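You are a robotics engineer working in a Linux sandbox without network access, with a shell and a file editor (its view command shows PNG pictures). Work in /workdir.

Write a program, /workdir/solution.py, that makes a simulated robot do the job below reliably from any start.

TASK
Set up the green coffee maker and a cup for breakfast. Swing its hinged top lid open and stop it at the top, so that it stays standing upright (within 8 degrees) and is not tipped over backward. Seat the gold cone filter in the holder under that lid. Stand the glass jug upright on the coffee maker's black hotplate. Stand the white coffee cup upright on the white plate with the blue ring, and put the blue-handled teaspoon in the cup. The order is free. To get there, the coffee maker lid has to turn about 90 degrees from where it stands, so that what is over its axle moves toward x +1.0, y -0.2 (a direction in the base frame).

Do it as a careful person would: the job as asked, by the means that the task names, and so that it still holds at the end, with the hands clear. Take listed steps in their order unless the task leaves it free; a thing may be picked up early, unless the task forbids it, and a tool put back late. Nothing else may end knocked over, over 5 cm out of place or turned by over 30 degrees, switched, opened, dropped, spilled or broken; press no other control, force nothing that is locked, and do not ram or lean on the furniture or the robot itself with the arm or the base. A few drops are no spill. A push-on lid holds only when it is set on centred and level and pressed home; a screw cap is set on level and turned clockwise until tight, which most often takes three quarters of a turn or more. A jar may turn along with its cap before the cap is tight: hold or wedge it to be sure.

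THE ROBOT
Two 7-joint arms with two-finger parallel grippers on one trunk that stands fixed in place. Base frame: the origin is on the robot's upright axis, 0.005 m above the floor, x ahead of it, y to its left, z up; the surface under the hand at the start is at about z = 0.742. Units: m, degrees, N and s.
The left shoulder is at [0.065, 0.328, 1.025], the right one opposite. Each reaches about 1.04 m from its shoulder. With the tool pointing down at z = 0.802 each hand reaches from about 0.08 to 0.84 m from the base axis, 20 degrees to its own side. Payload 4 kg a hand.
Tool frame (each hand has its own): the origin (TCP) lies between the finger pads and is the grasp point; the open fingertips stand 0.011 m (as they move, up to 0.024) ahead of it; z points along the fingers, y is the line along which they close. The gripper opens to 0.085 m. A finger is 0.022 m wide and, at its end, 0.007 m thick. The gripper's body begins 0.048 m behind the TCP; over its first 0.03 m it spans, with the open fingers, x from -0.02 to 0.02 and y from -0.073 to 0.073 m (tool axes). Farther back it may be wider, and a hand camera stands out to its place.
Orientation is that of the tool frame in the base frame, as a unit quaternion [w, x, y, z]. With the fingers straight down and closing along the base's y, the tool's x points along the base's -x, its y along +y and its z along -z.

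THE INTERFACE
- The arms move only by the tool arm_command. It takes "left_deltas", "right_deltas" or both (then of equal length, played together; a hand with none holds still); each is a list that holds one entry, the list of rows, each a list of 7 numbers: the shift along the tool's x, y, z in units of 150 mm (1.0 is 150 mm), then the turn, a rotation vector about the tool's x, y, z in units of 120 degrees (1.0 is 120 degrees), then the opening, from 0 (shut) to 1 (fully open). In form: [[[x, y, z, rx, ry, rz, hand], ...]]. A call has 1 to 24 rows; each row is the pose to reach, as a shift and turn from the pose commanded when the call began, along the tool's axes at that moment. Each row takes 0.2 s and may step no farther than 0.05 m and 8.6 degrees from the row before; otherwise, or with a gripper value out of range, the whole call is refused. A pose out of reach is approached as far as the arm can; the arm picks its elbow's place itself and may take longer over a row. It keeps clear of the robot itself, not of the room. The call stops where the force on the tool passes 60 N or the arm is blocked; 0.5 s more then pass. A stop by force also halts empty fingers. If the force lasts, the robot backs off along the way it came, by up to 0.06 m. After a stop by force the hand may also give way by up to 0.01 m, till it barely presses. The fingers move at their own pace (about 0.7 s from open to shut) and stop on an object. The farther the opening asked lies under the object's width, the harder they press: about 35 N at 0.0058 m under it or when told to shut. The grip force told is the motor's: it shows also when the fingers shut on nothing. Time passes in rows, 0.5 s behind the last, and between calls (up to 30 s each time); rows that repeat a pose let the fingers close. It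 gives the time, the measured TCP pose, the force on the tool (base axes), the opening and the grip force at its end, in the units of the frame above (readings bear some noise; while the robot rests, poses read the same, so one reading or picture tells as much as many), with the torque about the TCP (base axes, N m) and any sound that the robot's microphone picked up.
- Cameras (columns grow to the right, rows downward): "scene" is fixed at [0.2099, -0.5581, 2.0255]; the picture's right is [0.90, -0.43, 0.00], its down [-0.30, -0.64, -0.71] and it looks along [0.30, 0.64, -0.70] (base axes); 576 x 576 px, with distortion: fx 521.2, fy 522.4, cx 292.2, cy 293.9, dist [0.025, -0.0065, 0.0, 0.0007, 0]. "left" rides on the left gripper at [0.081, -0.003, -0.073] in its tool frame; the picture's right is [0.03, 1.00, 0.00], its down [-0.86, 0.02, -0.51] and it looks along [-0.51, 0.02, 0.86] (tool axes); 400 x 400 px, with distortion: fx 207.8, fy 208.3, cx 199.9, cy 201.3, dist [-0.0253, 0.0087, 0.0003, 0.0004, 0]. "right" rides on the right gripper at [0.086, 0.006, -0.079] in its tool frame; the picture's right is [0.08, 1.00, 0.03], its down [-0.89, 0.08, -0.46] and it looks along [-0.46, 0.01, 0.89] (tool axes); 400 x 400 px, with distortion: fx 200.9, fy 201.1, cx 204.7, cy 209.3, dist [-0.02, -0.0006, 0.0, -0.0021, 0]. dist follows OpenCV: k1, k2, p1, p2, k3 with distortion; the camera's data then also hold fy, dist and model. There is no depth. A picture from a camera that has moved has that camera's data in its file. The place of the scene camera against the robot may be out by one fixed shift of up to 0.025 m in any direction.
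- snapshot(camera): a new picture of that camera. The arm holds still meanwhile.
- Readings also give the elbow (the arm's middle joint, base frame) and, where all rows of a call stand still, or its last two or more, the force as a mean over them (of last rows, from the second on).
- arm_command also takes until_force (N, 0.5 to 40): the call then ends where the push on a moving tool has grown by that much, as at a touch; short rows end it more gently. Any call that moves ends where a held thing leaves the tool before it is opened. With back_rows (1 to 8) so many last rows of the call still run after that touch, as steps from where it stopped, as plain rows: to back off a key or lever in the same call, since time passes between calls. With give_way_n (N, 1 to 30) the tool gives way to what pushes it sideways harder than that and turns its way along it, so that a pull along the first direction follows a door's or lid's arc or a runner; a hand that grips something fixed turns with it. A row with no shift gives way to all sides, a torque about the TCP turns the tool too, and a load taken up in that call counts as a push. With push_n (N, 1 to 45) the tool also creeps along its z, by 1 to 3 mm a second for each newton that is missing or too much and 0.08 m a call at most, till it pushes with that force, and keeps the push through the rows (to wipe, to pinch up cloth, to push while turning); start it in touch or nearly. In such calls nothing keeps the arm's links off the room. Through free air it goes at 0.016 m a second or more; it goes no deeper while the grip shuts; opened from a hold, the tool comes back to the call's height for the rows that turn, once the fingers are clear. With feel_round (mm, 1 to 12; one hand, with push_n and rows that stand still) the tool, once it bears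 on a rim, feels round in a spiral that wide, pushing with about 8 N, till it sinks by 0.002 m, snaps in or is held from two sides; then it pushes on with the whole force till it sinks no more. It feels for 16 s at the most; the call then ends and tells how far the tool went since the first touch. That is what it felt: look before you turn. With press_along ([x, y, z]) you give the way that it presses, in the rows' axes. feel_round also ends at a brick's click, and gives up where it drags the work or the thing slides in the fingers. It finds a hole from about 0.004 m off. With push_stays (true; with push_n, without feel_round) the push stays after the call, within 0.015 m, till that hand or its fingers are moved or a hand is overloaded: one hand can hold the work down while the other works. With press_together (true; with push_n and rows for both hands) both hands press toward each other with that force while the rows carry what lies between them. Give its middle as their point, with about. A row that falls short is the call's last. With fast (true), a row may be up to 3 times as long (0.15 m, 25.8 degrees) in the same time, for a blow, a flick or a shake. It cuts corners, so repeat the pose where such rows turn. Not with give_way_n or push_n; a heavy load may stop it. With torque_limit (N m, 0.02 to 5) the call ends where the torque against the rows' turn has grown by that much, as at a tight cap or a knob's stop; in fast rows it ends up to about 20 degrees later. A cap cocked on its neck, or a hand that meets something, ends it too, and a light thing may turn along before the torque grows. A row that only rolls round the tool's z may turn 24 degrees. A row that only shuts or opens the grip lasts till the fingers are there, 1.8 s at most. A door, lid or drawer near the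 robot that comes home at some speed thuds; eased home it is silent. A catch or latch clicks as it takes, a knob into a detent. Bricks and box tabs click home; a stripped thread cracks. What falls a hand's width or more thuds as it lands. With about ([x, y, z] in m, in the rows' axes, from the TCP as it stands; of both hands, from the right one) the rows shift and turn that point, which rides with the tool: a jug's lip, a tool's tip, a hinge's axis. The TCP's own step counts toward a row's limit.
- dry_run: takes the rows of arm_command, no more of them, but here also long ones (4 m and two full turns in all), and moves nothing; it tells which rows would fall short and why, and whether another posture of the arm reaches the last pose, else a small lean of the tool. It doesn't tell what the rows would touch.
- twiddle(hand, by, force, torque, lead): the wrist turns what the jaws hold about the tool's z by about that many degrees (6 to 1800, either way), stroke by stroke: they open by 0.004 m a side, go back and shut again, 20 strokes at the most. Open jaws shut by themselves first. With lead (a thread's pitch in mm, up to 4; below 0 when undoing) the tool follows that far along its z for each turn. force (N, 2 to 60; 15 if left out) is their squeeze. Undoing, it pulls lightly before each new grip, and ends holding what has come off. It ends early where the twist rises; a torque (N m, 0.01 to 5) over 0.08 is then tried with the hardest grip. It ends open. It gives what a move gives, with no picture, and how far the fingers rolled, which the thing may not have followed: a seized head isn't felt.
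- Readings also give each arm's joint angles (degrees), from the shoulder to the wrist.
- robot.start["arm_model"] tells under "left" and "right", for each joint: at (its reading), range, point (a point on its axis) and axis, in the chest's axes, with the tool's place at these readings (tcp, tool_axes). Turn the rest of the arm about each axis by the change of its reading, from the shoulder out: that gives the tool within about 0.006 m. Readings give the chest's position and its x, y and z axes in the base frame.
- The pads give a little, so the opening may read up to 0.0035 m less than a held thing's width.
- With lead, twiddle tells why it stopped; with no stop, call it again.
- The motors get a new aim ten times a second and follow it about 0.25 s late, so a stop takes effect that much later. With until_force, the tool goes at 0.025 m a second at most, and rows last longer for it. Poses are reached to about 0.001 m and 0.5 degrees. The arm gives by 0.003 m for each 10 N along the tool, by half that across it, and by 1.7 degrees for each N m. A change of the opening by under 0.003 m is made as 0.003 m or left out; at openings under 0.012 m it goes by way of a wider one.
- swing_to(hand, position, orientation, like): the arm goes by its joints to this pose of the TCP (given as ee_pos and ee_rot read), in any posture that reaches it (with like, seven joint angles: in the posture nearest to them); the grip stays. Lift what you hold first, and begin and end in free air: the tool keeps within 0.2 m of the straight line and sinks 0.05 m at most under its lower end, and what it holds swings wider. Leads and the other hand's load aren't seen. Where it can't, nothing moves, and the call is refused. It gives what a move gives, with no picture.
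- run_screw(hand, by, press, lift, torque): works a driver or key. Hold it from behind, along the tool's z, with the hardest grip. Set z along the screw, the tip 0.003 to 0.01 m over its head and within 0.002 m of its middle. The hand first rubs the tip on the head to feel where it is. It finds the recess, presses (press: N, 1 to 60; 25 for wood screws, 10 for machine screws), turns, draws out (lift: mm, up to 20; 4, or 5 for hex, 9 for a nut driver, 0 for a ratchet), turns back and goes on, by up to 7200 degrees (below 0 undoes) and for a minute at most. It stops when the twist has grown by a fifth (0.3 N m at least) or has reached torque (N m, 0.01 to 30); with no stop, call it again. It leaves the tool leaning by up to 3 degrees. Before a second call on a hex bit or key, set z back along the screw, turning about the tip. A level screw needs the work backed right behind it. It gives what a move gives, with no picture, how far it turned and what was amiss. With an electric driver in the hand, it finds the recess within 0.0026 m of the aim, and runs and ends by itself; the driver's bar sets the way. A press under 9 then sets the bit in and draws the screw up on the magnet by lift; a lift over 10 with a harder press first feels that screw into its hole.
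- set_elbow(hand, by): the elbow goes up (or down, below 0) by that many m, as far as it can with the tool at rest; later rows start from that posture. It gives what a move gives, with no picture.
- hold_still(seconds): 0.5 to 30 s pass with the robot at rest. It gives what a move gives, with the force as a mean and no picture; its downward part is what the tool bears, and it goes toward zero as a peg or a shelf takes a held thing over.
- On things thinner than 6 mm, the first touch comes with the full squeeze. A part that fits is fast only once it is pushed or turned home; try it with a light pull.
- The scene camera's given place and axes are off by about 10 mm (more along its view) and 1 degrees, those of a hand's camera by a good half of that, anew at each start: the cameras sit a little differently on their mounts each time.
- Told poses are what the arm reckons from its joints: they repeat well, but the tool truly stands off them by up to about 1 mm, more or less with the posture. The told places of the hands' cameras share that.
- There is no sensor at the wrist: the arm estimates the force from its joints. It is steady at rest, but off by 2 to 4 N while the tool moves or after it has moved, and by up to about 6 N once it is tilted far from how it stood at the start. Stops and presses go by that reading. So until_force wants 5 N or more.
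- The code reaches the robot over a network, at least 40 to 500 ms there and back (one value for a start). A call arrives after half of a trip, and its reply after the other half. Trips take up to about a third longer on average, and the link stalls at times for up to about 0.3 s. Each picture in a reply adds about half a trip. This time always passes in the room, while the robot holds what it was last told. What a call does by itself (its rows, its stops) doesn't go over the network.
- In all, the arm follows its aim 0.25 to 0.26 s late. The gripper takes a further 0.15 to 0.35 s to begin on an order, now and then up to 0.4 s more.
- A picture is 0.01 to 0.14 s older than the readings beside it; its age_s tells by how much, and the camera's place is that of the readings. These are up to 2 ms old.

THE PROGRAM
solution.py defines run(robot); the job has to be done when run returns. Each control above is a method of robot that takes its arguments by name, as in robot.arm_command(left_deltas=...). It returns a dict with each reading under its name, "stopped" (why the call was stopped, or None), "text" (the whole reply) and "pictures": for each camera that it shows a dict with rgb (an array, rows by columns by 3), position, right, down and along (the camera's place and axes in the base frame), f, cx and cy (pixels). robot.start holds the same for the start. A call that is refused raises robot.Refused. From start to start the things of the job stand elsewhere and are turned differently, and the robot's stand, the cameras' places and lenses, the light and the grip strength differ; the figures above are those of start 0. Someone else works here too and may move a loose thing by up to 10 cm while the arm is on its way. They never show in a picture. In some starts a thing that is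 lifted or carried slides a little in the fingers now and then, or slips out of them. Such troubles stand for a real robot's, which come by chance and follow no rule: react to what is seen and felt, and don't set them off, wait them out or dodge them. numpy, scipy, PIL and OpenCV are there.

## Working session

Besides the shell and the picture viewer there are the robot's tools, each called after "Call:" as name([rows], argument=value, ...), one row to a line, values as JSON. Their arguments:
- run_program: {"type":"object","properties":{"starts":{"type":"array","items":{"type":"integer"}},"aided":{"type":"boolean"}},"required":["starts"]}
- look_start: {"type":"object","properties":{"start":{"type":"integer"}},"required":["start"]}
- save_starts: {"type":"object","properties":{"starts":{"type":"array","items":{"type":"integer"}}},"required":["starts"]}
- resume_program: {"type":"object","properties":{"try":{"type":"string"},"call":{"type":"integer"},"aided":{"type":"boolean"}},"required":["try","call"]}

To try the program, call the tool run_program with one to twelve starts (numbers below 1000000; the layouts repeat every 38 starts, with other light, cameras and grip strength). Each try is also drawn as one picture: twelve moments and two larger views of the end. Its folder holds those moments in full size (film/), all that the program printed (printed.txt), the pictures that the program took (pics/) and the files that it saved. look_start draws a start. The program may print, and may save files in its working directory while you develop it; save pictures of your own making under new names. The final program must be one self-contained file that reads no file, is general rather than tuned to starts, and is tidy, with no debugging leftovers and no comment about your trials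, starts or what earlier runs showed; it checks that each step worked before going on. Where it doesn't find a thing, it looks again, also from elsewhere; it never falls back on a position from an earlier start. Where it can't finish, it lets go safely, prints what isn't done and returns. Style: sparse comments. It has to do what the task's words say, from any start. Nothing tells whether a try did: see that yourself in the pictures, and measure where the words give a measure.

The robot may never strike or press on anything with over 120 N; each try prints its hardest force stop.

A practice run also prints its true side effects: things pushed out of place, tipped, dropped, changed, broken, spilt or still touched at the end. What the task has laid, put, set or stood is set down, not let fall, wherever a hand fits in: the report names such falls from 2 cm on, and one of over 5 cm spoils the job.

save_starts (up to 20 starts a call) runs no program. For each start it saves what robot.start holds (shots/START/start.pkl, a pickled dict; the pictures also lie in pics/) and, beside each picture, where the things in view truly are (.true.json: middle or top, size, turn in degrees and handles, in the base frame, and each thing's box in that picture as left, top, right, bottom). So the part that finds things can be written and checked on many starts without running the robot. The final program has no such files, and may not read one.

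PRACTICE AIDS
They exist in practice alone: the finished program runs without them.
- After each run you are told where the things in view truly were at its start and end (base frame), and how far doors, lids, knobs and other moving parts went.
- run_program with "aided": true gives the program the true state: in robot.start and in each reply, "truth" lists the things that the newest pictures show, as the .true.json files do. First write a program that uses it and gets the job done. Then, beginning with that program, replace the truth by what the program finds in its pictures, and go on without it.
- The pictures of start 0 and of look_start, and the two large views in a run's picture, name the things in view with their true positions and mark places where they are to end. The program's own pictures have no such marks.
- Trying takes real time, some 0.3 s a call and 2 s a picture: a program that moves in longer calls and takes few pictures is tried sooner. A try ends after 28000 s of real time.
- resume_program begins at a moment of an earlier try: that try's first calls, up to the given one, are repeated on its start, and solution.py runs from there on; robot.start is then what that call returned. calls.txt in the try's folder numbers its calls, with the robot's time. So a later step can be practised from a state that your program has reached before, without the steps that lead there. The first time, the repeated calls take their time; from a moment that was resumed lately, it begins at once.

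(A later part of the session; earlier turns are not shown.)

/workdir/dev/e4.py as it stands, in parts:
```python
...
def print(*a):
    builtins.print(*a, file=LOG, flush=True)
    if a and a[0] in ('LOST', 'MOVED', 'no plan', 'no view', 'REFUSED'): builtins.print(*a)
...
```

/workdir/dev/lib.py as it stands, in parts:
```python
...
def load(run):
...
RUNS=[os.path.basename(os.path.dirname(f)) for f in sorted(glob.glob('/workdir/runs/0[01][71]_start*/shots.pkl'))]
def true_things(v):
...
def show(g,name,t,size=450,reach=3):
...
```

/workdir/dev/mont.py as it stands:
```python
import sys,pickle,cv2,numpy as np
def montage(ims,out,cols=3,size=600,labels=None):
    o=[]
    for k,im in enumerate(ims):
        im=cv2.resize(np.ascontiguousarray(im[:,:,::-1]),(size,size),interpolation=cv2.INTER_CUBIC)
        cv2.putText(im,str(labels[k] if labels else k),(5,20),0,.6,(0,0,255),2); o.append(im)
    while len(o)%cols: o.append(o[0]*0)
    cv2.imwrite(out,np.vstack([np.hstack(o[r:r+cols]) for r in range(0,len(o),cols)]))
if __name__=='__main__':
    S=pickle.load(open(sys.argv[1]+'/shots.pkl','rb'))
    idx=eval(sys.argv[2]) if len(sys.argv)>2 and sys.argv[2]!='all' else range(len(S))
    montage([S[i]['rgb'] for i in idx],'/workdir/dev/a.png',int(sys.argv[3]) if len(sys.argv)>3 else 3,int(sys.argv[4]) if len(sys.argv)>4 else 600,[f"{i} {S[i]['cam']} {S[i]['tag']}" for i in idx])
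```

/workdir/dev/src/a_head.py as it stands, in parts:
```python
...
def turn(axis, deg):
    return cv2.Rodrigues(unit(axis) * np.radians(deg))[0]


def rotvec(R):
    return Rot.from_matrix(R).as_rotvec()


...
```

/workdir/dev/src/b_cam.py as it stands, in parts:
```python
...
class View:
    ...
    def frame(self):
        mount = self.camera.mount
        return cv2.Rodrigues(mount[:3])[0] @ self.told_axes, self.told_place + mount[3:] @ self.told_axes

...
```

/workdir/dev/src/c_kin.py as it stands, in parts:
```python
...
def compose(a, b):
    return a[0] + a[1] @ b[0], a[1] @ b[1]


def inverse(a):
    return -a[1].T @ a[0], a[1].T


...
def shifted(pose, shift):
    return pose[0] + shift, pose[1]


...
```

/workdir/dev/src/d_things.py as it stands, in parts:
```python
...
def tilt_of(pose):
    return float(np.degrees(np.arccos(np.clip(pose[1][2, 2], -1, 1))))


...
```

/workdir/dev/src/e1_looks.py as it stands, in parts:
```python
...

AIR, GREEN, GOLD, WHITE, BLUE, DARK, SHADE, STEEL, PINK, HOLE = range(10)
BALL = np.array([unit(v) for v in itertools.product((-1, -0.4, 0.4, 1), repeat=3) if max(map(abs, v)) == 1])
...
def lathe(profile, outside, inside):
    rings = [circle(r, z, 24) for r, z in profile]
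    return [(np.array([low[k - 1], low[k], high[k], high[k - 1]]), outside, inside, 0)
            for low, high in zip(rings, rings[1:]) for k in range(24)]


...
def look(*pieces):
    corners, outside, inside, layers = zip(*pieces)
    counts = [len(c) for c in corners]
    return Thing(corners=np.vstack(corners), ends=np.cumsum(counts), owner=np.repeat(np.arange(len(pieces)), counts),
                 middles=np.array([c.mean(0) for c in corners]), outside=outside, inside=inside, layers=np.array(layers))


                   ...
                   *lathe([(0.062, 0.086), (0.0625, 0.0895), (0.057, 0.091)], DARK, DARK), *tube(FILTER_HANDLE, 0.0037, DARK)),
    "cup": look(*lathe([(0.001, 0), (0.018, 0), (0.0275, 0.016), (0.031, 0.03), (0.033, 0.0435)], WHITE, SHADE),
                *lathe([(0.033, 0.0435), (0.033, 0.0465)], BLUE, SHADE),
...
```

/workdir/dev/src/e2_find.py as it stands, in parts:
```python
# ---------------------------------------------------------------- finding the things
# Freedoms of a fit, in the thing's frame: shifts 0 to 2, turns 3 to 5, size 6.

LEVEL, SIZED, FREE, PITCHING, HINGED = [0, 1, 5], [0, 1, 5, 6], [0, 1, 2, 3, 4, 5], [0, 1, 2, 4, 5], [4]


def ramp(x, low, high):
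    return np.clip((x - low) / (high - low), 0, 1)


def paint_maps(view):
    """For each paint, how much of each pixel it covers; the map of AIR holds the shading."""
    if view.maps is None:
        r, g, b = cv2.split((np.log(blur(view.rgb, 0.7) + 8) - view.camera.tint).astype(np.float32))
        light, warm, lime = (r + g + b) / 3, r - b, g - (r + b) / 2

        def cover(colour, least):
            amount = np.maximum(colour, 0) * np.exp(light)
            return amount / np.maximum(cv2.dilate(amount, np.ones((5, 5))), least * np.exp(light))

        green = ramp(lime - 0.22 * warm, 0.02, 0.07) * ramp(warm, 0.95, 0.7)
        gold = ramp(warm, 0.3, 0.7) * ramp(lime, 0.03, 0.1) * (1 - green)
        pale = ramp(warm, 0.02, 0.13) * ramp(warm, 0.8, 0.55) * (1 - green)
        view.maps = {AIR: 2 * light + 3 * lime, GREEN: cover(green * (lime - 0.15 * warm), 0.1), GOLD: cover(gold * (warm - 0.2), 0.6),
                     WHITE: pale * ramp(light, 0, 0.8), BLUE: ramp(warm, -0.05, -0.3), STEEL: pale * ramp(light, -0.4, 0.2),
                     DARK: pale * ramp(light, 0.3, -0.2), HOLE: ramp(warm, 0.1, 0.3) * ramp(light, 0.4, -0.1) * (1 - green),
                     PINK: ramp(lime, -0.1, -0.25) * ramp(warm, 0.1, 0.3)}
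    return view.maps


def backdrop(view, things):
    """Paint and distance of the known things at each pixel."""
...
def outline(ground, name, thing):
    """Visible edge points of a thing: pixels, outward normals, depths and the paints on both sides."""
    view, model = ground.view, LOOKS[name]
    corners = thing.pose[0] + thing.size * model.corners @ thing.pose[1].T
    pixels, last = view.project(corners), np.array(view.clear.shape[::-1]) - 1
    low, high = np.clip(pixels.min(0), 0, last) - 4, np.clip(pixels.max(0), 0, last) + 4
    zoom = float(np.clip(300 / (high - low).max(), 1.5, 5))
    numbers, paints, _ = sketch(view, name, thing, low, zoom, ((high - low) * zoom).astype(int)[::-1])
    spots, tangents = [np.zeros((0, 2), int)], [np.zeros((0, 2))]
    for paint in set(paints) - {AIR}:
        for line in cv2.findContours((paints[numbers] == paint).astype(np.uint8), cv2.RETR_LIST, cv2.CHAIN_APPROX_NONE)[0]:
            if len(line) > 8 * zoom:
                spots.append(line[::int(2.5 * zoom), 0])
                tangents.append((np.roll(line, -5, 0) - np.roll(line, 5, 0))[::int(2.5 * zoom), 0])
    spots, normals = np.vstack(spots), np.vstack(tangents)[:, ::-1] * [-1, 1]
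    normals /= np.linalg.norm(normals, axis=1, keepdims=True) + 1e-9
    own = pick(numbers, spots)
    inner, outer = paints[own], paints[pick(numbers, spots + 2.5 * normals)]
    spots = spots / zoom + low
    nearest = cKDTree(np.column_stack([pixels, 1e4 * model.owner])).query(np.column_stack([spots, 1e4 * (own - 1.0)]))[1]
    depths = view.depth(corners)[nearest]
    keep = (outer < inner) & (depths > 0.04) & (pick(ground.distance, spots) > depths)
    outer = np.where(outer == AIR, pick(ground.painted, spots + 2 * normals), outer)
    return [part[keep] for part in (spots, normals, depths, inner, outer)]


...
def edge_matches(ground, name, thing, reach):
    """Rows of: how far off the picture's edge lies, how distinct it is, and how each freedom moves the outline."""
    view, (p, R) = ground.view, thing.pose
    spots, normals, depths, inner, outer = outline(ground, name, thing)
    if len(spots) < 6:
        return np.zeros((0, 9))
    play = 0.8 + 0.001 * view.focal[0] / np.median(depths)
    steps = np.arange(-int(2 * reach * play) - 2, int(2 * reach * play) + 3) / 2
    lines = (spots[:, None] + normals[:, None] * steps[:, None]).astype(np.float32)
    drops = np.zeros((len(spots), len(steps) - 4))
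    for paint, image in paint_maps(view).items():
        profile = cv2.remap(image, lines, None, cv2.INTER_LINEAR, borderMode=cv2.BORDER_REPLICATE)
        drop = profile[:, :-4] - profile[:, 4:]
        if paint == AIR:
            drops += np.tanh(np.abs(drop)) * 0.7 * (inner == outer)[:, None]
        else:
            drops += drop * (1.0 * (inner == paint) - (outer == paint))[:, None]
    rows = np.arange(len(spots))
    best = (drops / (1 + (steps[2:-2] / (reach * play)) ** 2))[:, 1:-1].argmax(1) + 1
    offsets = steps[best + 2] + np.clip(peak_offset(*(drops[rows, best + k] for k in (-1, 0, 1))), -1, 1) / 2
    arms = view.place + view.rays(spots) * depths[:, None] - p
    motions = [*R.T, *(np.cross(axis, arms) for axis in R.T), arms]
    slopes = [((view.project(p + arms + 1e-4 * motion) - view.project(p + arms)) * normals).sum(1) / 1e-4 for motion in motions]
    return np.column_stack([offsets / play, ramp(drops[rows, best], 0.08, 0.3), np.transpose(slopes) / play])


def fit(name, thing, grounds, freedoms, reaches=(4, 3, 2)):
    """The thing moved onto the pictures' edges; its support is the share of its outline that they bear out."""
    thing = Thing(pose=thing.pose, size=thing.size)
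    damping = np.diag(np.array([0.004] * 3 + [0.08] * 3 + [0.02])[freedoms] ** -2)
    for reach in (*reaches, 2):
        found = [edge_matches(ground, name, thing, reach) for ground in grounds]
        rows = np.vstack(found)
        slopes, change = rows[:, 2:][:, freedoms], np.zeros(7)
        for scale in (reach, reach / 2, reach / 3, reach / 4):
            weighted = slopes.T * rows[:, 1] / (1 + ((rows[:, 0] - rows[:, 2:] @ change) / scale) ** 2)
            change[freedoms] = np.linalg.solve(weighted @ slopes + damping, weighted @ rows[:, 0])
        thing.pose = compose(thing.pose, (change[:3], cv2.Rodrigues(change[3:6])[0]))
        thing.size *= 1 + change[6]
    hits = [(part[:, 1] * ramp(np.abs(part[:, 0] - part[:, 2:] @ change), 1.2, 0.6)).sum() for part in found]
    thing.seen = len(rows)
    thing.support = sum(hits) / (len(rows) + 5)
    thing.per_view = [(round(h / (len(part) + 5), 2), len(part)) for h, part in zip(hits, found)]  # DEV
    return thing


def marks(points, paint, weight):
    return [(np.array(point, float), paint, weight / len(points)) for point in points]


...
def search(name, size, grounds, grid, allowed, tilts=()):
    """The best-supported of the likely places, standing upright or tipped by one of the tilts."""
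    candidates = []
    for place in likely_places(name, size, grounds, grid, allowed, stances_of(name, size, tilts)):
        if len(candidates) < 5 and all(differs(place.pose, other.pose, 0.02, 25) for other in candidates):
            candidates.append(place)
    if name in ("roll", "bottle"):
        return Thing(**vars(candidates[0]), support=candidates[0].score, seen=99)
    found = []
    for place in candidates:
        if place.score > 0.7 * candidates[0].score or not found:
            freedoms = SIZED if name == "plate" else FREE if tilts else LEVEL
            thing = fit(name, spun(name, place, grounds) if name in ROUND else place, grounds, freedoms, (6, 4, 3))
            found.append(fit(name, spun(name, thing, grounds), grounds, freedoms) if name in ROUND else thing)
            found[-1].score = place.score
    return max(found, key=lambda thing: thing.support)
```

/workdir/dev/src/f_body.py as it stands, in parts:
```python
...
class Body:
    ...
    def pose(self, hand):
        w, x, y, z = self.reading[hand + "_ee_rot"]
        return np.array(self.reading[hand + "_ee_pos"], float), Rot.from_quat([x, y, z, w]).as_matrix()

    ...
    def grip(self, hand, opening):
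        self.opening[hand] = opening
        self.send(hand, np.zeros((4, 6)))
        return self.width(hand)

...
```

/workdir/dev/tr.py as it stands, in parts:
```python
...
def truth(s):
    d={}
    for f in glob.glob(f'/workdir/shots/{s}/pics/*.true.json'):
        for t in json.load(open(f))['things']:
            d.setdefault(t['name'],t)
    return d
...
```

View /workdir/dev/a.png

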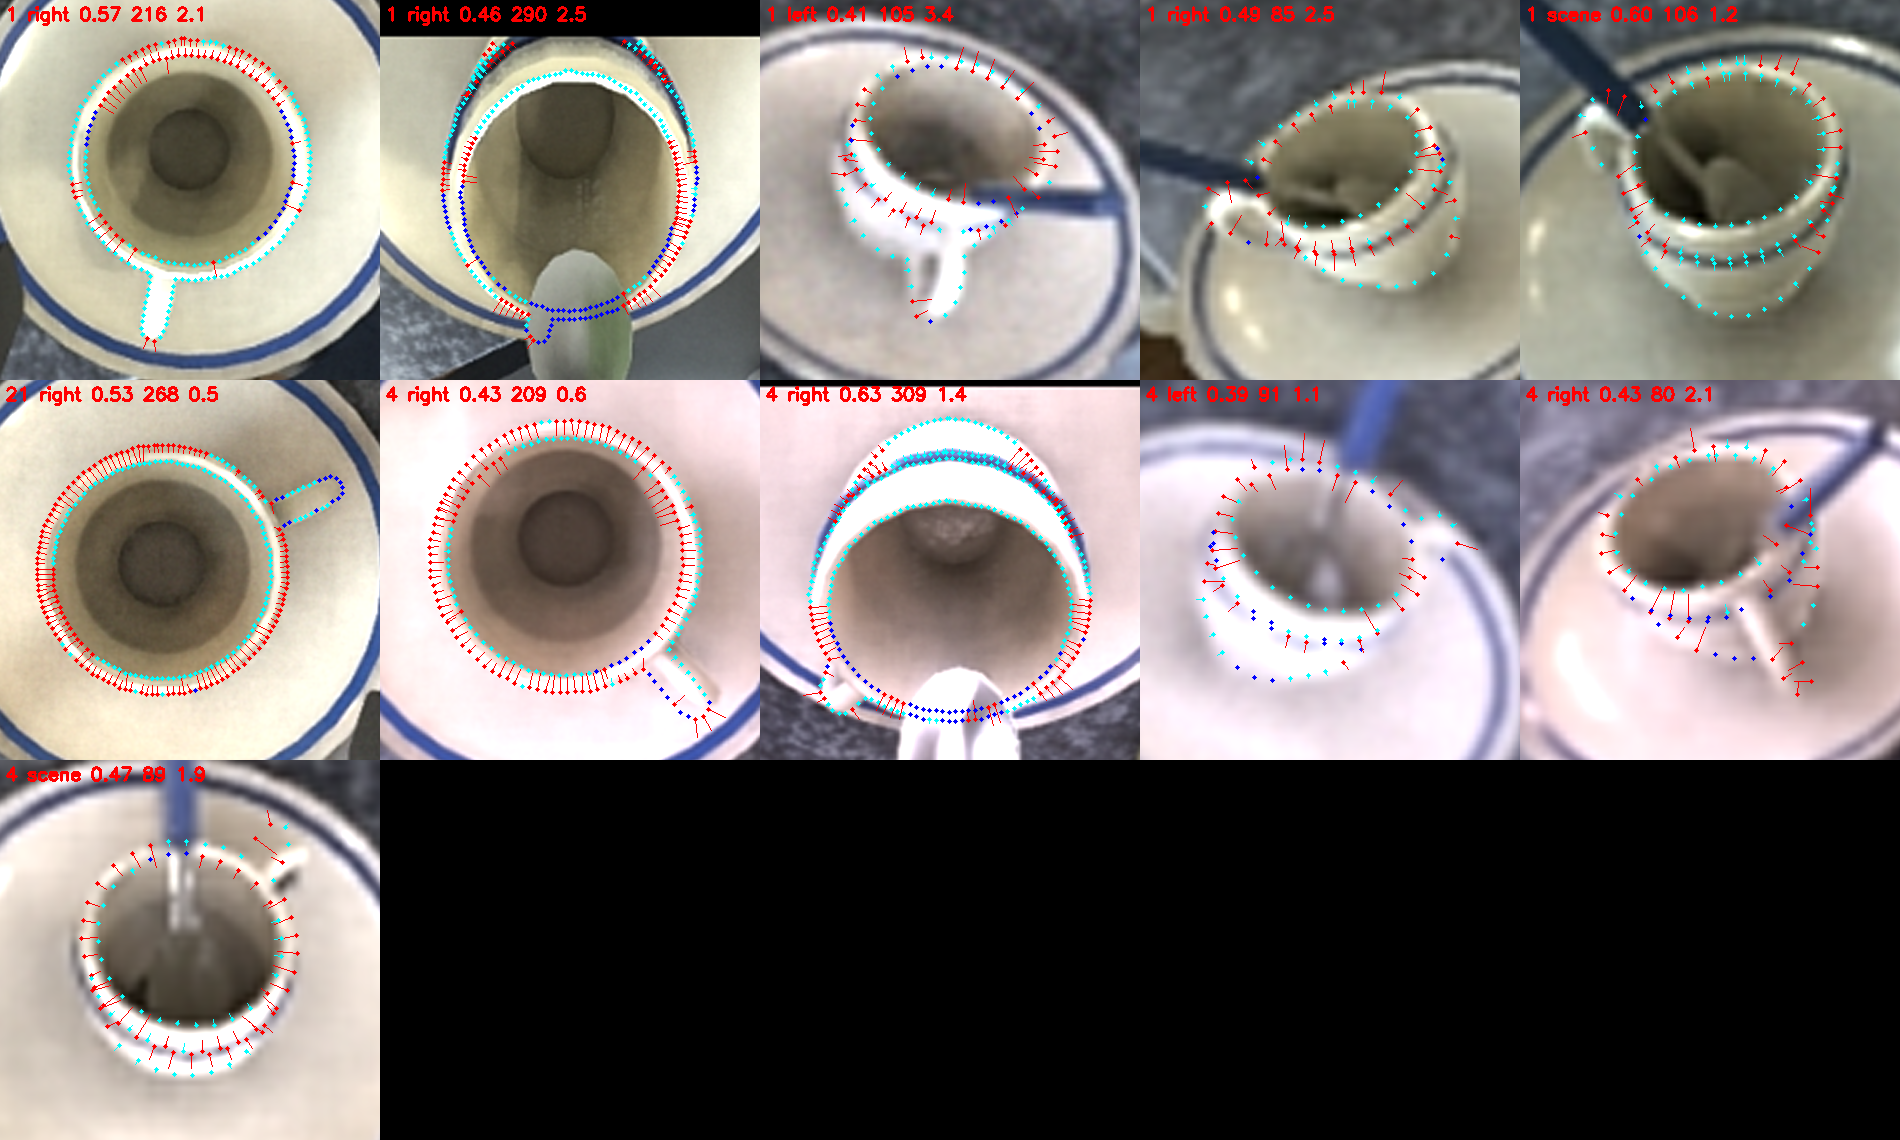

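```bash
cd /workdir/dev && rm -f V4.pkl m0.png m12.png m24.png b.png && cp -r src src_old && python - <<'E'
import re
p='src/e2_find.py'; s=open(p).read()
s=s.replace('''# Freedoms of a fit, in the thing's frame: shifts 0 to 2, turns 3 to 5, size 6.

LEVEL, SIZED, FREE, PITCHING, HINGED = [0, 1, 5], [0, 1, 5, 6], [0, 1, 2, 3, 4, 5], [0, 1, 2, 4, 5], [4]
''','''# Each freedom of a fit is a column of likely shifts, turns and growth in the thing's frame.

SPREADS = np.diag([0.004] * 3 + [0.08] * 3 + [0.02])
LEVEL, SIZED, UPRIGHT, FREE, HINGED = (SPREADS[:, k] for k in ([0, 1, 5], [0, 1, 6], [0, 1, 2, 5], range(6), [4]))


def sliding(grip):
    """The freedoms of a thing between the fingers: mainly it swivels about the line between them."""
    p, R = grip
    return np.column_stack([0.08 * np.array([*np.cross(p, R[:, 1]), *R[:, 1], 0]), 0.05 * FREE])
''')
s=s.replace("PINK: ramp(lime, -0.1, -0.25) * ramp(warm, 0.1, 0.3)}","PINK: ramp(lime, -0.1, -0.25) * ramp(warm, 0.1, 0.3), SHADE: -light}")
s=s.replace('''    return [part[keep] for part in (spots, normals, depths, inner, outer)]''','''    keep &= (inner != WHITE) | (outer != WHITE)
    return [part[keep] for part in (spots, normals, depths, inner, outer)]''')
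a=s.index('def fit('); b=s.index('def marks(')
s=s[:a]+'''def fit(name, thing, grounds, freedoms, reaches=(4, 3, 2)):
    """The thing moved onto the pictures' edges; its support is the share of its outline that they bear out."""
    thing, gone = Thing(pose=thing.pose, size=thing.size), np.zeros(freedoms.shape[1])
    for reach in (*reaches, 2):
        rows = np.vstack([edge_matches(ground, name, thing, reach) for ground in grounds])
        offsets, distinct, slopes, step = rows[:, 0], rows[:, 1], rows[:, 2:] @ freedoms, 0 * gone
        for scale in (reach, reach / 2, reach / 3, reach / 4):
            weighted = slopes.T * distinct / (1 + ((offsets - slopes @ step) / scale) ** 2)
            step = np.linalg.solve(weighted @ slopes + np.eye(len(step)), weighted @ offsets - gone)
        gone, change = gone + step, freedoms @ step
        thing.pose = compose(thing.pose, (change[:3], cv2.Rodrigues(change[3:6])[0]))
        thing.size *= 1 + change[6]
    thing.seen = len(rows)
    thing.support = (distinct * ramp(np.abs(offsets - slopes @ step), 1.2, 0.6)).sum() / (len(rows) + 10)
    return thing


'''+s[b:]
s=s.replace("return max(found, key=lambda thing: thing.support)","return max(found, key=lambda thing: thing.support + thing.score)")
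open(p,'w').write(s)
E
cat > t10.py <<'E'
# in-hand and placed fits against the truth
from lib import *
import sys
R={}
NM={'jug':'coffee jug','filter':'coffee filter','cup':'coffee cup','spoon':'teaspoon'}
for r in RUNS[int(sys.argv[1])::2]:
    V,z=load(r); out=[]
    for i,v in enumerate(V):
        w=v.tag.split()
        if w[0]=='lift':
            n=w[1]; th=true_things(V[i-1])
            if n not in th or v.hands[v.cam][1]<.003: grip=None; continue
            t0=th[n]; tr=v.truth[NM[n]]; t1=V[i-1].truth[NM[n]]
            if tr['tilt']>2: grip=None; continue
            held=shifted(t0.pose,np.array(tr['centre'])-t1['centre']); grip=compose(inverse(held),v.hands[v.cam][0]); hand=v.cam
        if w[0]=='over' and v.cam==hand and grip is not None and v.hands[hand][1]>.003:
            th=true_things(v); th.pop(n,None); G=[backdrop(x,th) for x in V[i:i+2]]
            res=[]
            for off in (0,-7,7):
                g2=(grip[0],turn(grip[1][:,1],off)@grip[1])
                t=Thing(pose=compose(v.hands[hand][0],inverse(g2)),size=t0.size); t_=compose(v.hands[hand][0],inverse(grip))
                f=fit(n,t,G,sliding(g2),(8,6,4,3))
                a=np.degrees(rotvec(t_[1].T@f.pose[1]))@grip[1][:,1]
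                res.append('%.0f/%.0f/%.2f'%(a,1000*np.linalg.norm(f.pose[0]-t_[0]),f.support))
            out.append(n[0].upper()+'(%d,%d) '%(v.truth[NM[n]]['tilt'],tilt_of(t_))+' '.join(res))
    print(r[9:],' | '.join(out),flush=True)
E
export OMP_NUM_THREADS=1 OPENBLAS_NUM_THREADS=1
(python t10.py 0 > s1.txt 2>&1 & python t10.py 1 > s2.txt 2>&1; wait); cat s1.txt s2.txt; sed -i 's/PITCHING/FREE/' t8.py; python t8.py | grep -v -E "^(jug|cup|filter|spoon) (lift|down|over) \1"
```

```text
1 J(0,0) -0/0/0.87 1/1/0.90 1/2/0.90 | J(0,0) 0/0/0.76 1/1/0.74 0/1/0.75 | F(1,0) 1/2/0.67 1/3/0.67 2/3/0.68 | C(0,0) -6/4/0.39 -3/3/0.60 -24/18/0.39 | S(65,65) -1/1/0.41 -1/1/0.39 -1/1/0.40
30 J(1,0) -0/2/0.78 0/2/0.78 0/1/0.77
6 J(0,0) 0/0/0.81 0/1/0.80 0/1/0.79 | F(0,0) -2/5/0.81 -2/3/0.77 -2/4/0.80 | C(0,0) -3/3/0.57 -2/2/0.54 -3/3/0.53 | S(70,65) -2/2/0.32 6/5/0.32 -2/2/0.32
11 J(0,0) -0/1/0.96 1/2/0.96 1/3/0.96 | J(0,0) 0/0/0.74 0/1/0.72 0/1/0.73 | F(1,0) -1/2/0.83 -0/1/0.77 -1/2/0.79 | C(0,0) 0/2/0.39 11/9/0.37 -6/8/0.39 | S(65,65) -1/1/0.71 -1/1/0.69 -1/1/0.70
18 J(1,0) -1/1/0.93 0/1/0.94 0/1/0.94 | J(0,0) 0/0/0.83 0/1/0.83 0/1/0.82 | F(1,0) 0/0/0.92 1/1/0.91 0/1/0.91 | C(1,0) 3/3/0.32 9/7/0.37 -11/8/0.63 | S(69,64) -2/2/0.56 -2/2/0.55 -2/2/0.57
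25 J(0,0) 0/0/0.70 0/1/0.68 0/0/0.68 | F(1,0) -1/2/0.90 -0/1/0.87 -1/2/0.89 | C(0,0) 7/5/0.37 4/3/0.39 -11/9/0.36 | S(65,64) -1/1/0.66 -1/1/0.65 -1/1/0.65
32 J(0,0) 1/3/0.75 1/3/0.74 1/1/0.64 | F(0,0) 0/1/0.70 1/2/0.68 1/2/0.69 | C(1,0) 2/2/0.56 9/7/0.41 -1/1/0.55 | S(65,64) 1/1/0.46 1/1/0.46 1/1/0.46
7 J(0,0) -0/1/0.97 0/2/0.96 1/2/0.96 | J(0,0) 0/1/0.83 1/2/0.81 1/2/0.81 | F(0,0) -0/1/0.74 0/1/0.74 -0/1/0.75 | C(0,0) -0/0/0.60 1/1/0.56 -13/10/0.26 | S(67,64) -4/3/0.22 -1/1/0.21 -6/5/0.23
21 F(3,0) -2/4/0.88 -1/3/0.90 -2/4/0.88 | C(0,0) -13/11/0.65 3/3/0.60 -35/27/0.68
4 J(0,0) 1/1/0.63 1/2/0.63 1/2/0.63 | F(0,0) -1/1/0.73 0/1/0.74 -0/1/0.74 | C(0,0) -1/1/0.63 -0/1/0.64 -14/11/0.36 | S(66,65) 1/1/0.70 1/1/0.70 1/0/0.71
9 J(1,0) -2/4/0.93 -1/3/0.96 -2/4/0.95 | J(1,0) -1/2/0.78 -1/2/0.78 -1/1/0.79 | F(4,0) -2/4/0.58 -1/3/0.61 -2/4/0.59 | C(1,0) 2/2/0.24 3/2/0.29 -1/1/0.20 | S(65,65) -3/2/0.67 -3/3/0.69 -3/2/0.67
14 F(1,0) 0/1/0.81 1/2/0.78 1/2/0.78 | C(0,0) -6/5/0.48 -3/3/0.49 -9/7/0.47 | S(65,65) -1/1/0.50 -1/1/0.49 -1/1/0.47
2 J(0,0) -10/31/0.67 -9/30/0.68 -11/32/0.67 | J(0,0) 0/1/0.97 1/2/0.97 1/2/0.97 | J(1,0) -0/1/0.76 0/1/0.74 0/1/0.75 | F(1,0) 2/4/0.81 2/5/0.80 3/5/0.78 | C(1,0) -1/1/0.57 -1/1/0.60 -38/28/0.48 | S(65,65) 1/1/0.21 8/6/0.17 -0/0/0.20
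28 J(1,0) -1/1/0.96 0/1/0.96 0/1/0.96 | J(0,0) 0/0/0.78 0/1/0.77 0/1/0.77 | F(0,0) 0/0/0.83 1/1/0.82 1/1/0.83 | C(0,0) 9/7/0.64 9/7/0.63 -3/2/0.79 | S(65,65) -0/0/0.51 -1/0/0.51 -1/1/0.52
5 J(0,0) -0/0/0.95 1/1/0.95 1/2/0.95 | J(4,0) -4/11/0.72 -4/11/0.72 -4/11/0.73 | F(1,0) -4/7/0.91 -3/6/0.91 -4/7/0.90 | C(9,0) 16/12/0.38 25/18/0.26 8/7/0.55 | S(67,65) -0/0/0.55 -1/1/0.57 -1/1/0.56
8 J(0,0) 0/0/0.93 1/2/0.93 1/2/0.93 | J(0,0) 0/1/0.74 0/2/0.73 1/2/0.72 | F(0,0) 1/3/0.84 2/4/0.80 2/4/0.79 | C(1,0) -7/6/0.77 5/5/0.30 -37/29/0.31 | S(65,64) 2/1/0.54 2/1/0.53 1/1/0.52
cup end far 28 sup 0.29 0.47 wrong 0.16 0.37 mm 1.3 3.4 deg 0.8 4.7 n 61
cup end scene 14 sup 0.50 0.63 wrong 0.14 0.38 mm 1.1 1.8 deg 0.7 3.6 n 58
cup hover cup near 17 sup 0.73 0.85 wrong 0.08 0.19 mm 0.9 2.5 deg 0.4 0.7 n 243
cup left cup near 15 sup 0.48 0.72 wrong 0.15 0.27 mm 1.2 4.8 deg 0.3 2.5 n 107
cup over spoon far 14 sup 0.38 0.47 wrong 0.13 0.36 mm 0.8 2.6 deg 0.8 2.5 n 58
cup over spoon near 11 sup 0.26 0.63 wrong 0.09 0.41 mm 1.3 7.6 deg 0.6 2.7 n 159
filter end far 23 sup 0.47 0.63 wrong 0.13 0.51 mm 1.9 6.5 deg 1.1 3.8 n 57
filter end scene 14 sup 0.56 0.77 wrong 0.15 0.33 mm 1.7 8.1 deg 0.4 2.0 n 121
filter hover filter near 16 sup 0.80 0.87 wrong 0.13 0.36 mm 1.0 3.0 deg 0.4 0.9 n 276
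filter left filter near 15 sup 0.78 0.87 wrong 0.10 0.47 mm 1.1 2.8 deg 0.5 0.8 n 270
jug end far 28 sup 0.46 0.67 wrong 0.24 0.30 mm 1.7 3.6 deg 0.8 2.6 n 75
jug end scene 13 sup 0.52 0.66 wrong 0.16 0.29 mm 2.4 4.8 deg 0.5 1.9 n 49
jug hover jug far 17 sup 0.82 0.90 wrong 0.06 0.18 mm 1.0 1.9 deg 0.3 0.7 n 261
jug hover jug near 10 sup 0.89 0.96 wrong 0.09 0.14 mm 0.5 1.5 deg 0.3 0.9 n 433
jug left jug far 14 sup 0.45 0.57 wrong 0.18 0.37 mm 2.0 4.1 deg 0.4 0.9 n 169
jug left jug near 10 sup 0.52 0.95 wrong 0.04 0.20 mm 0.8 1.9 deg 0.2 0.7 n 424
lid end far 10 sup 0.54 0.61 wrong 0.55 0.64 mm 0.0 0.0 deg 3.4 7.7 n 32
lid end scene 14 sup 0.36 0.71 wrong 0.00 0.36 mm 0.0 0.0 deg 0.2 2.0 n 148
lid hover lid far 15 sup 0.30 0.63 wrong 0.23 0.45 mm 0.0 0.0 deg 0.1 0.5 n 160
lid left lid far 7 sup 0.41 0.66 wrong 0.65 0.67 mm 0.0 0.0 deg 2.8 7.7 n 41
lid left lid near 15 sup 0.25 0.39 wrong 0.00 0.33 mm 0.0 0.0 deg 0.6 9.4 n 120
lid left lid scene 15 sup 0.25 0.70 wrong 0.00 0.34 mm 0.0 0.0 deg 0.2 0.8 n 148
plate over cup far 15 sup 0.54 0.88 wrong 0.13 0.29 mm 0.5 2.7 deg 0.4 0.7 n 150
plate over cup near 15 sup 0.00 0.82 wrong 0.10 0.22 mm 0.8 3.1 deg 0.5 2.0 n 459
spoon hover spoon near 14 sup 0.67 0.86 wrong 0.01 0.34 mm 1.2 3.1 deg 0.6 1.3 n 136
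```

```bash
cd /workdir/dev && grep -n "def sliding" -A4 src/e2_find.py && cat > t11.py <<'E'
from lib import *
ims=[];L=[]
for r in RUNS[1:9]:
    V,z=load(r)
    for i,v in enumerate(V):
        if v.tag=='over cup' and v.cam=='right':
            th=true_things(v)
            if 'cup' not in th: continue
            t=th.pop('cup')
            for x in V[i:i+1]:
                g=backdrop(x,th); f=fit('cup',t,[g],LEVEL*.01)
                ims.append(show(g,'cup',t,380)); L.append('%s %s %.2f %d'%(r[9:],x.cam,f.support,f.seen))
montage(ims,'a.png',4,380,L)
E
python t11.py
```

```text
10:def sliding(grip):
11-    """The freedoms of a thing between the fingers: mainly it swivels about the line between them."""
12-    p, R = grip
13-    return np.column_stack([0.08 * np.array([*np.cross(p, R[:, 1]), *R[:, 1], 0]), 0.05 * FREE])
14-
```

View /workdir/dev/a.png

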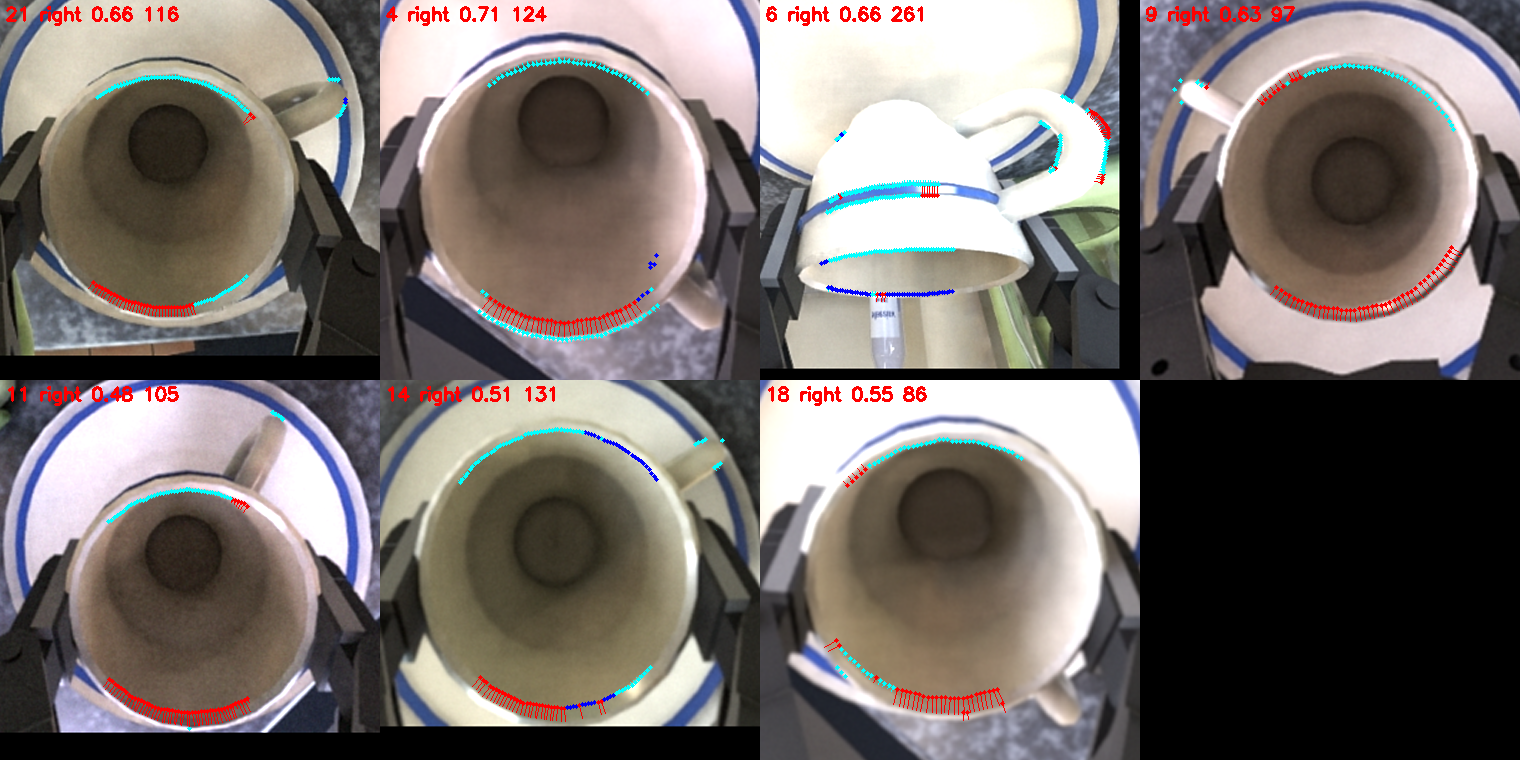

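```bash
cd /workdir/dev && python - <<'E'
p='src/e1_looks.py'; s=open(p).read()
s=s.replace("AIR, GREEN, GOLD, WHITE, BLUE, DARK, SHADE, STEEL, PINK, HOLE = range(10)","AIR, GREEN, GOLD, WHITE, BLUE, DARK, SHADE, WELL, STEEL, PINK, HOLE = range(11)")
s=s.replace('''"cup": look(*lathe([(0.001, 0), (0.018, 0), (0.0275, 0.016),''','''"cup": look(*lathe([(0.001, 0.005), (0.014, 0.005)], WHITE, WELL), *lathe([(0.014, 0.005), (0.018, 0)], WHITE, SHADE),
                *lathe([(0.018, 0), (0.0275, 0.016),''')
open(p,'w').write(s)
p='src/e2_find.py'; s=open(p).read()
s=s.replace("SHADE: -light}","SHADE: -light, WELL: -3 * light}")
s=s.replace("steps = np.arange(-int(2 * reach * play) - 2, int(2 * reach * play) + 3) / 2","steps = np.arange(-int(2 * reach * play) - 8, int(2 * reach * play) + 9) / 2")
s=s.replace('''    rows = np.arange(len(spots))
    best = (drops / (1 + (steps[2:-2] / (reach * play)) ** 2))[:, 1:-1].argmax(1) + 1
    offsets = steps[best + 2] +''','''    drops = drops[:, 6:-6] - np.clip(np.minimum(drops[:, :-12], drops[:, 12:]), 0, None)
    rows, steps = np.arange(len(spots)), steps[8:-8]
    crests = drops[:, 1:-1] * (drops[:, 1:-1] >= np.maximum(drops[:, :-2], drops[:, 2:]))
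    best = (crests / (1 + (steps[1:-1] / (reach * play)) ** 2)).argmax(1) + 1
    offsets = steps[best] +''')
s=s.replace("ramp(drops[rows, best], 0.08, 0.3)","ramp(crests[rows, best - 1], 0.08, 0.3)")
open(p,'w').write(s)
E
export OMP_NUM_THREADS=1 OPENBLAS_NUM_THREADS=1
python t11.py; (python t10.py 0 > s1.txt 2>&1 & python t10.py 1 > s2.txt 2>&1; wait); cat s1.txt s2.txt | grep -o "C(.*" ; python t8.py | grep -v -E "^(jug|cup|filter|spoon) (lift|down|over) \1"
```

```text
C(0,0) -4/4/0.52 -4/3/0.51 -5/4/0.44 | S(65,65) -1/1/0.40 -1/1/0.39 -1/1/0.40
C(0,0) -3/3/0.58 -2/2/0.54 -3/3/0.53 | S(70,65) -2/2/0.32 6/5/0.31 -2/2/0.32
C(0,0) -7/6/0.46 2/2/0.45 -14/11/0.20 | S(65,65) -1/1/0.70 -1/1/0.69 -1/1/0.70
C(1,0) 1/1/0.21 3/2/0.29 1/1/0.22 | S(69,64) -2/2/0.56 -2/2/0.55 -2/2/0.56
C(0,0) 5/3/0.47 6/4/0.59 -5/4/0.60 | S(65,64) -1/1/0.66 -1/1/0.65 -1/1/0.65
C(1,0) 4/3/0.47 5/4/0.47 4/3/0.46 | S(65,64) 1/1/0.46 1/1/0.46 1/1/0.45
C(0,0) 0/0/0.51 3/2/0.48 2/1/0.64 | S(67,64) -4/3/0.22 -1/1/0.18 -5/5/0.22
C(0,0) -3/2/0.64 5/3/0.44 -6/5/0.52
C(0,0) -5/4/0.60 3/2/0.29 -18/13/0.29 | S(66,65) 1/1/0.70 1/1/0.71 0/0/0.71
C(1,0) 2/2/0.24 4/3/0.26 -0/0/0.21 | S(65,65) -3/2/0.67 -3/2/0.68 -3/2/0.66
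C(0,0) -4/3/0.41 -4/3/0.44 -4/3/0.41 | S(65,65) -1/1/0.50 -1/1/0.48 -1/1/0.47
C(1,0) 0/0/0.42 1/0/0.30 -14/10/0.35 | S(65,65) 1/1/0.21 1/1/0.20 -1/1/0.21
C(0,0) 6/5/0.58 7/5/0.58 5/4/0.48 | S(65,65) -1/0/0.52 -1/0/0.52 -1/1/0.52
C(9,0) 10/7/0.42 16/11/0.30 9/7/0.43 | S(67,65) -1/1/0.56 -0/0/0.56 -1/1/0.56
C(1,0) -3/2/0.32 4/3/0.25 -16/12/0.37 | S(65,64) 2/1/0.53 2/1/0.51 1/1/0.52
cup end far 28 sup 0.29 0.48 wrong 0.10 0.31 mm 1.2 3.4 deg 1.1 2.8 n 61
cup end scene 14 sup 0.49 0.61 wrong 0.18 0.29 mm 1.1 1.8 deg 0.8 3.2 n 63
cup hover cup near 17 sup 0.67 0.75 wrong 0.10 0.16 mm 0.9 2.5 deg 0.4 0.7 n 279
cup left cup near 15 sup 0.43 0.62 wrong 0.11 0.19 mm 1.4 3.1 deg 0.3 4.6 n 144
cup over spoon far 14 sup 0.35 0.46 wrong 0.13 0.26 mm 0.8 2.4 deg 0.7 2.2 n 59
cup over spoon near 11 sup 0.23 0.56 wrong 0.07 0.39 mm 1.4 7.5 deg 0.7 2.0 n 172
filter end far 23 sup 0.44 0.63 wrong 0.14 0.53 mm 1.9 6.5 deg 0.8 4.0 n 56
filter end scene 14 sup 0.55 0.78 wrong 0.10 0.37 mm 1.8 7.9 deg 0.6 1.5 n 121
filter hover filter near 16 sup 0.80 0.87 wrong 0.15 0.36 mm 1.0 3.0 deg 0.4 0.9 n 277
filter left filter near 15 sup 0.78 0.87 wrong 0.10 0.28 mm 1.1 2.8 deg 0.4 0.8 n 273
jug end far 28 sup 0.43 0.63 wrong 0.16 0.32 mm 1.5 3.8 deg 1.0 2.9 n 75
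jug end scene 13 sup 0.52 0.64 wrong 0.08 0.28 mm 2.7 5.1 deg 0.3 1.6 n 49
jug hover jug far 17 sup 0.82 0.88 wrong 0.07 0.51 mm 1.0 1.9 deg 0.3 0.7 n 261
jug hover jug near 10 sup 0.88 0.95 wrong 0.06 0.14 mm 0.5 1.5 deg 0.3 0.9 n 433
jug left jug far 14 sup 0.44 0.57 wrong 0.14 0.35 mm 2.0 4.2 deg 0.4 0.9 n 169
jug left jug near 10 sup 0.54 0.95 wrong 0.08 0.24 mm 0.8 2.0 deg 0.2 0.7 n 424
lid end far 9 sup 0.48 0.63 wrong 0.57 0.62 mm 0.0 0.0 deg 3.2 7.3 n 32
lid end scene 14 sup 0.36 0.71 wrong 0.00 0.36 mm 0.0 0.0 deg 0.2 2.6 n 148
lid hover lid far 15 sup 0.28 0.63 wrong 0.22 0.38 mm 0.0 0.0 deg 0.1 0.6 n 160
lid left lid far 7 sup 0.26 0.66 wrong 0.60 0.65 mm 0.0 0.0 deg 2.7 8.9 n 41
lid left lid near 15 sup 0.12 0.39 wrong 0.11 0.32 mm 0.0 0.0 deg 0.5 2.7 n 120
lid left lid scene 15 sup 0.26 0.69 wrong 0.00 0.37 mm 0.0 0.0 deg 0.2 0.8 n 147
plate over cup far 15 sup 0.52 0.88 wrong 0.10 0.28 mm 0.5 2.7 deg 0.3 0.9 n 150
plate over cup near 15 sup 0.00 0.83 wrong 0.07 0.20 mm 0.8 3.1 deg 0.6 2.0 n 462
spoon hover spoon near 14 sup 0.67 0.85 wrong 0.01 0.21 mm 1.2 3.0 deg 0.7 1.3 n 136
```

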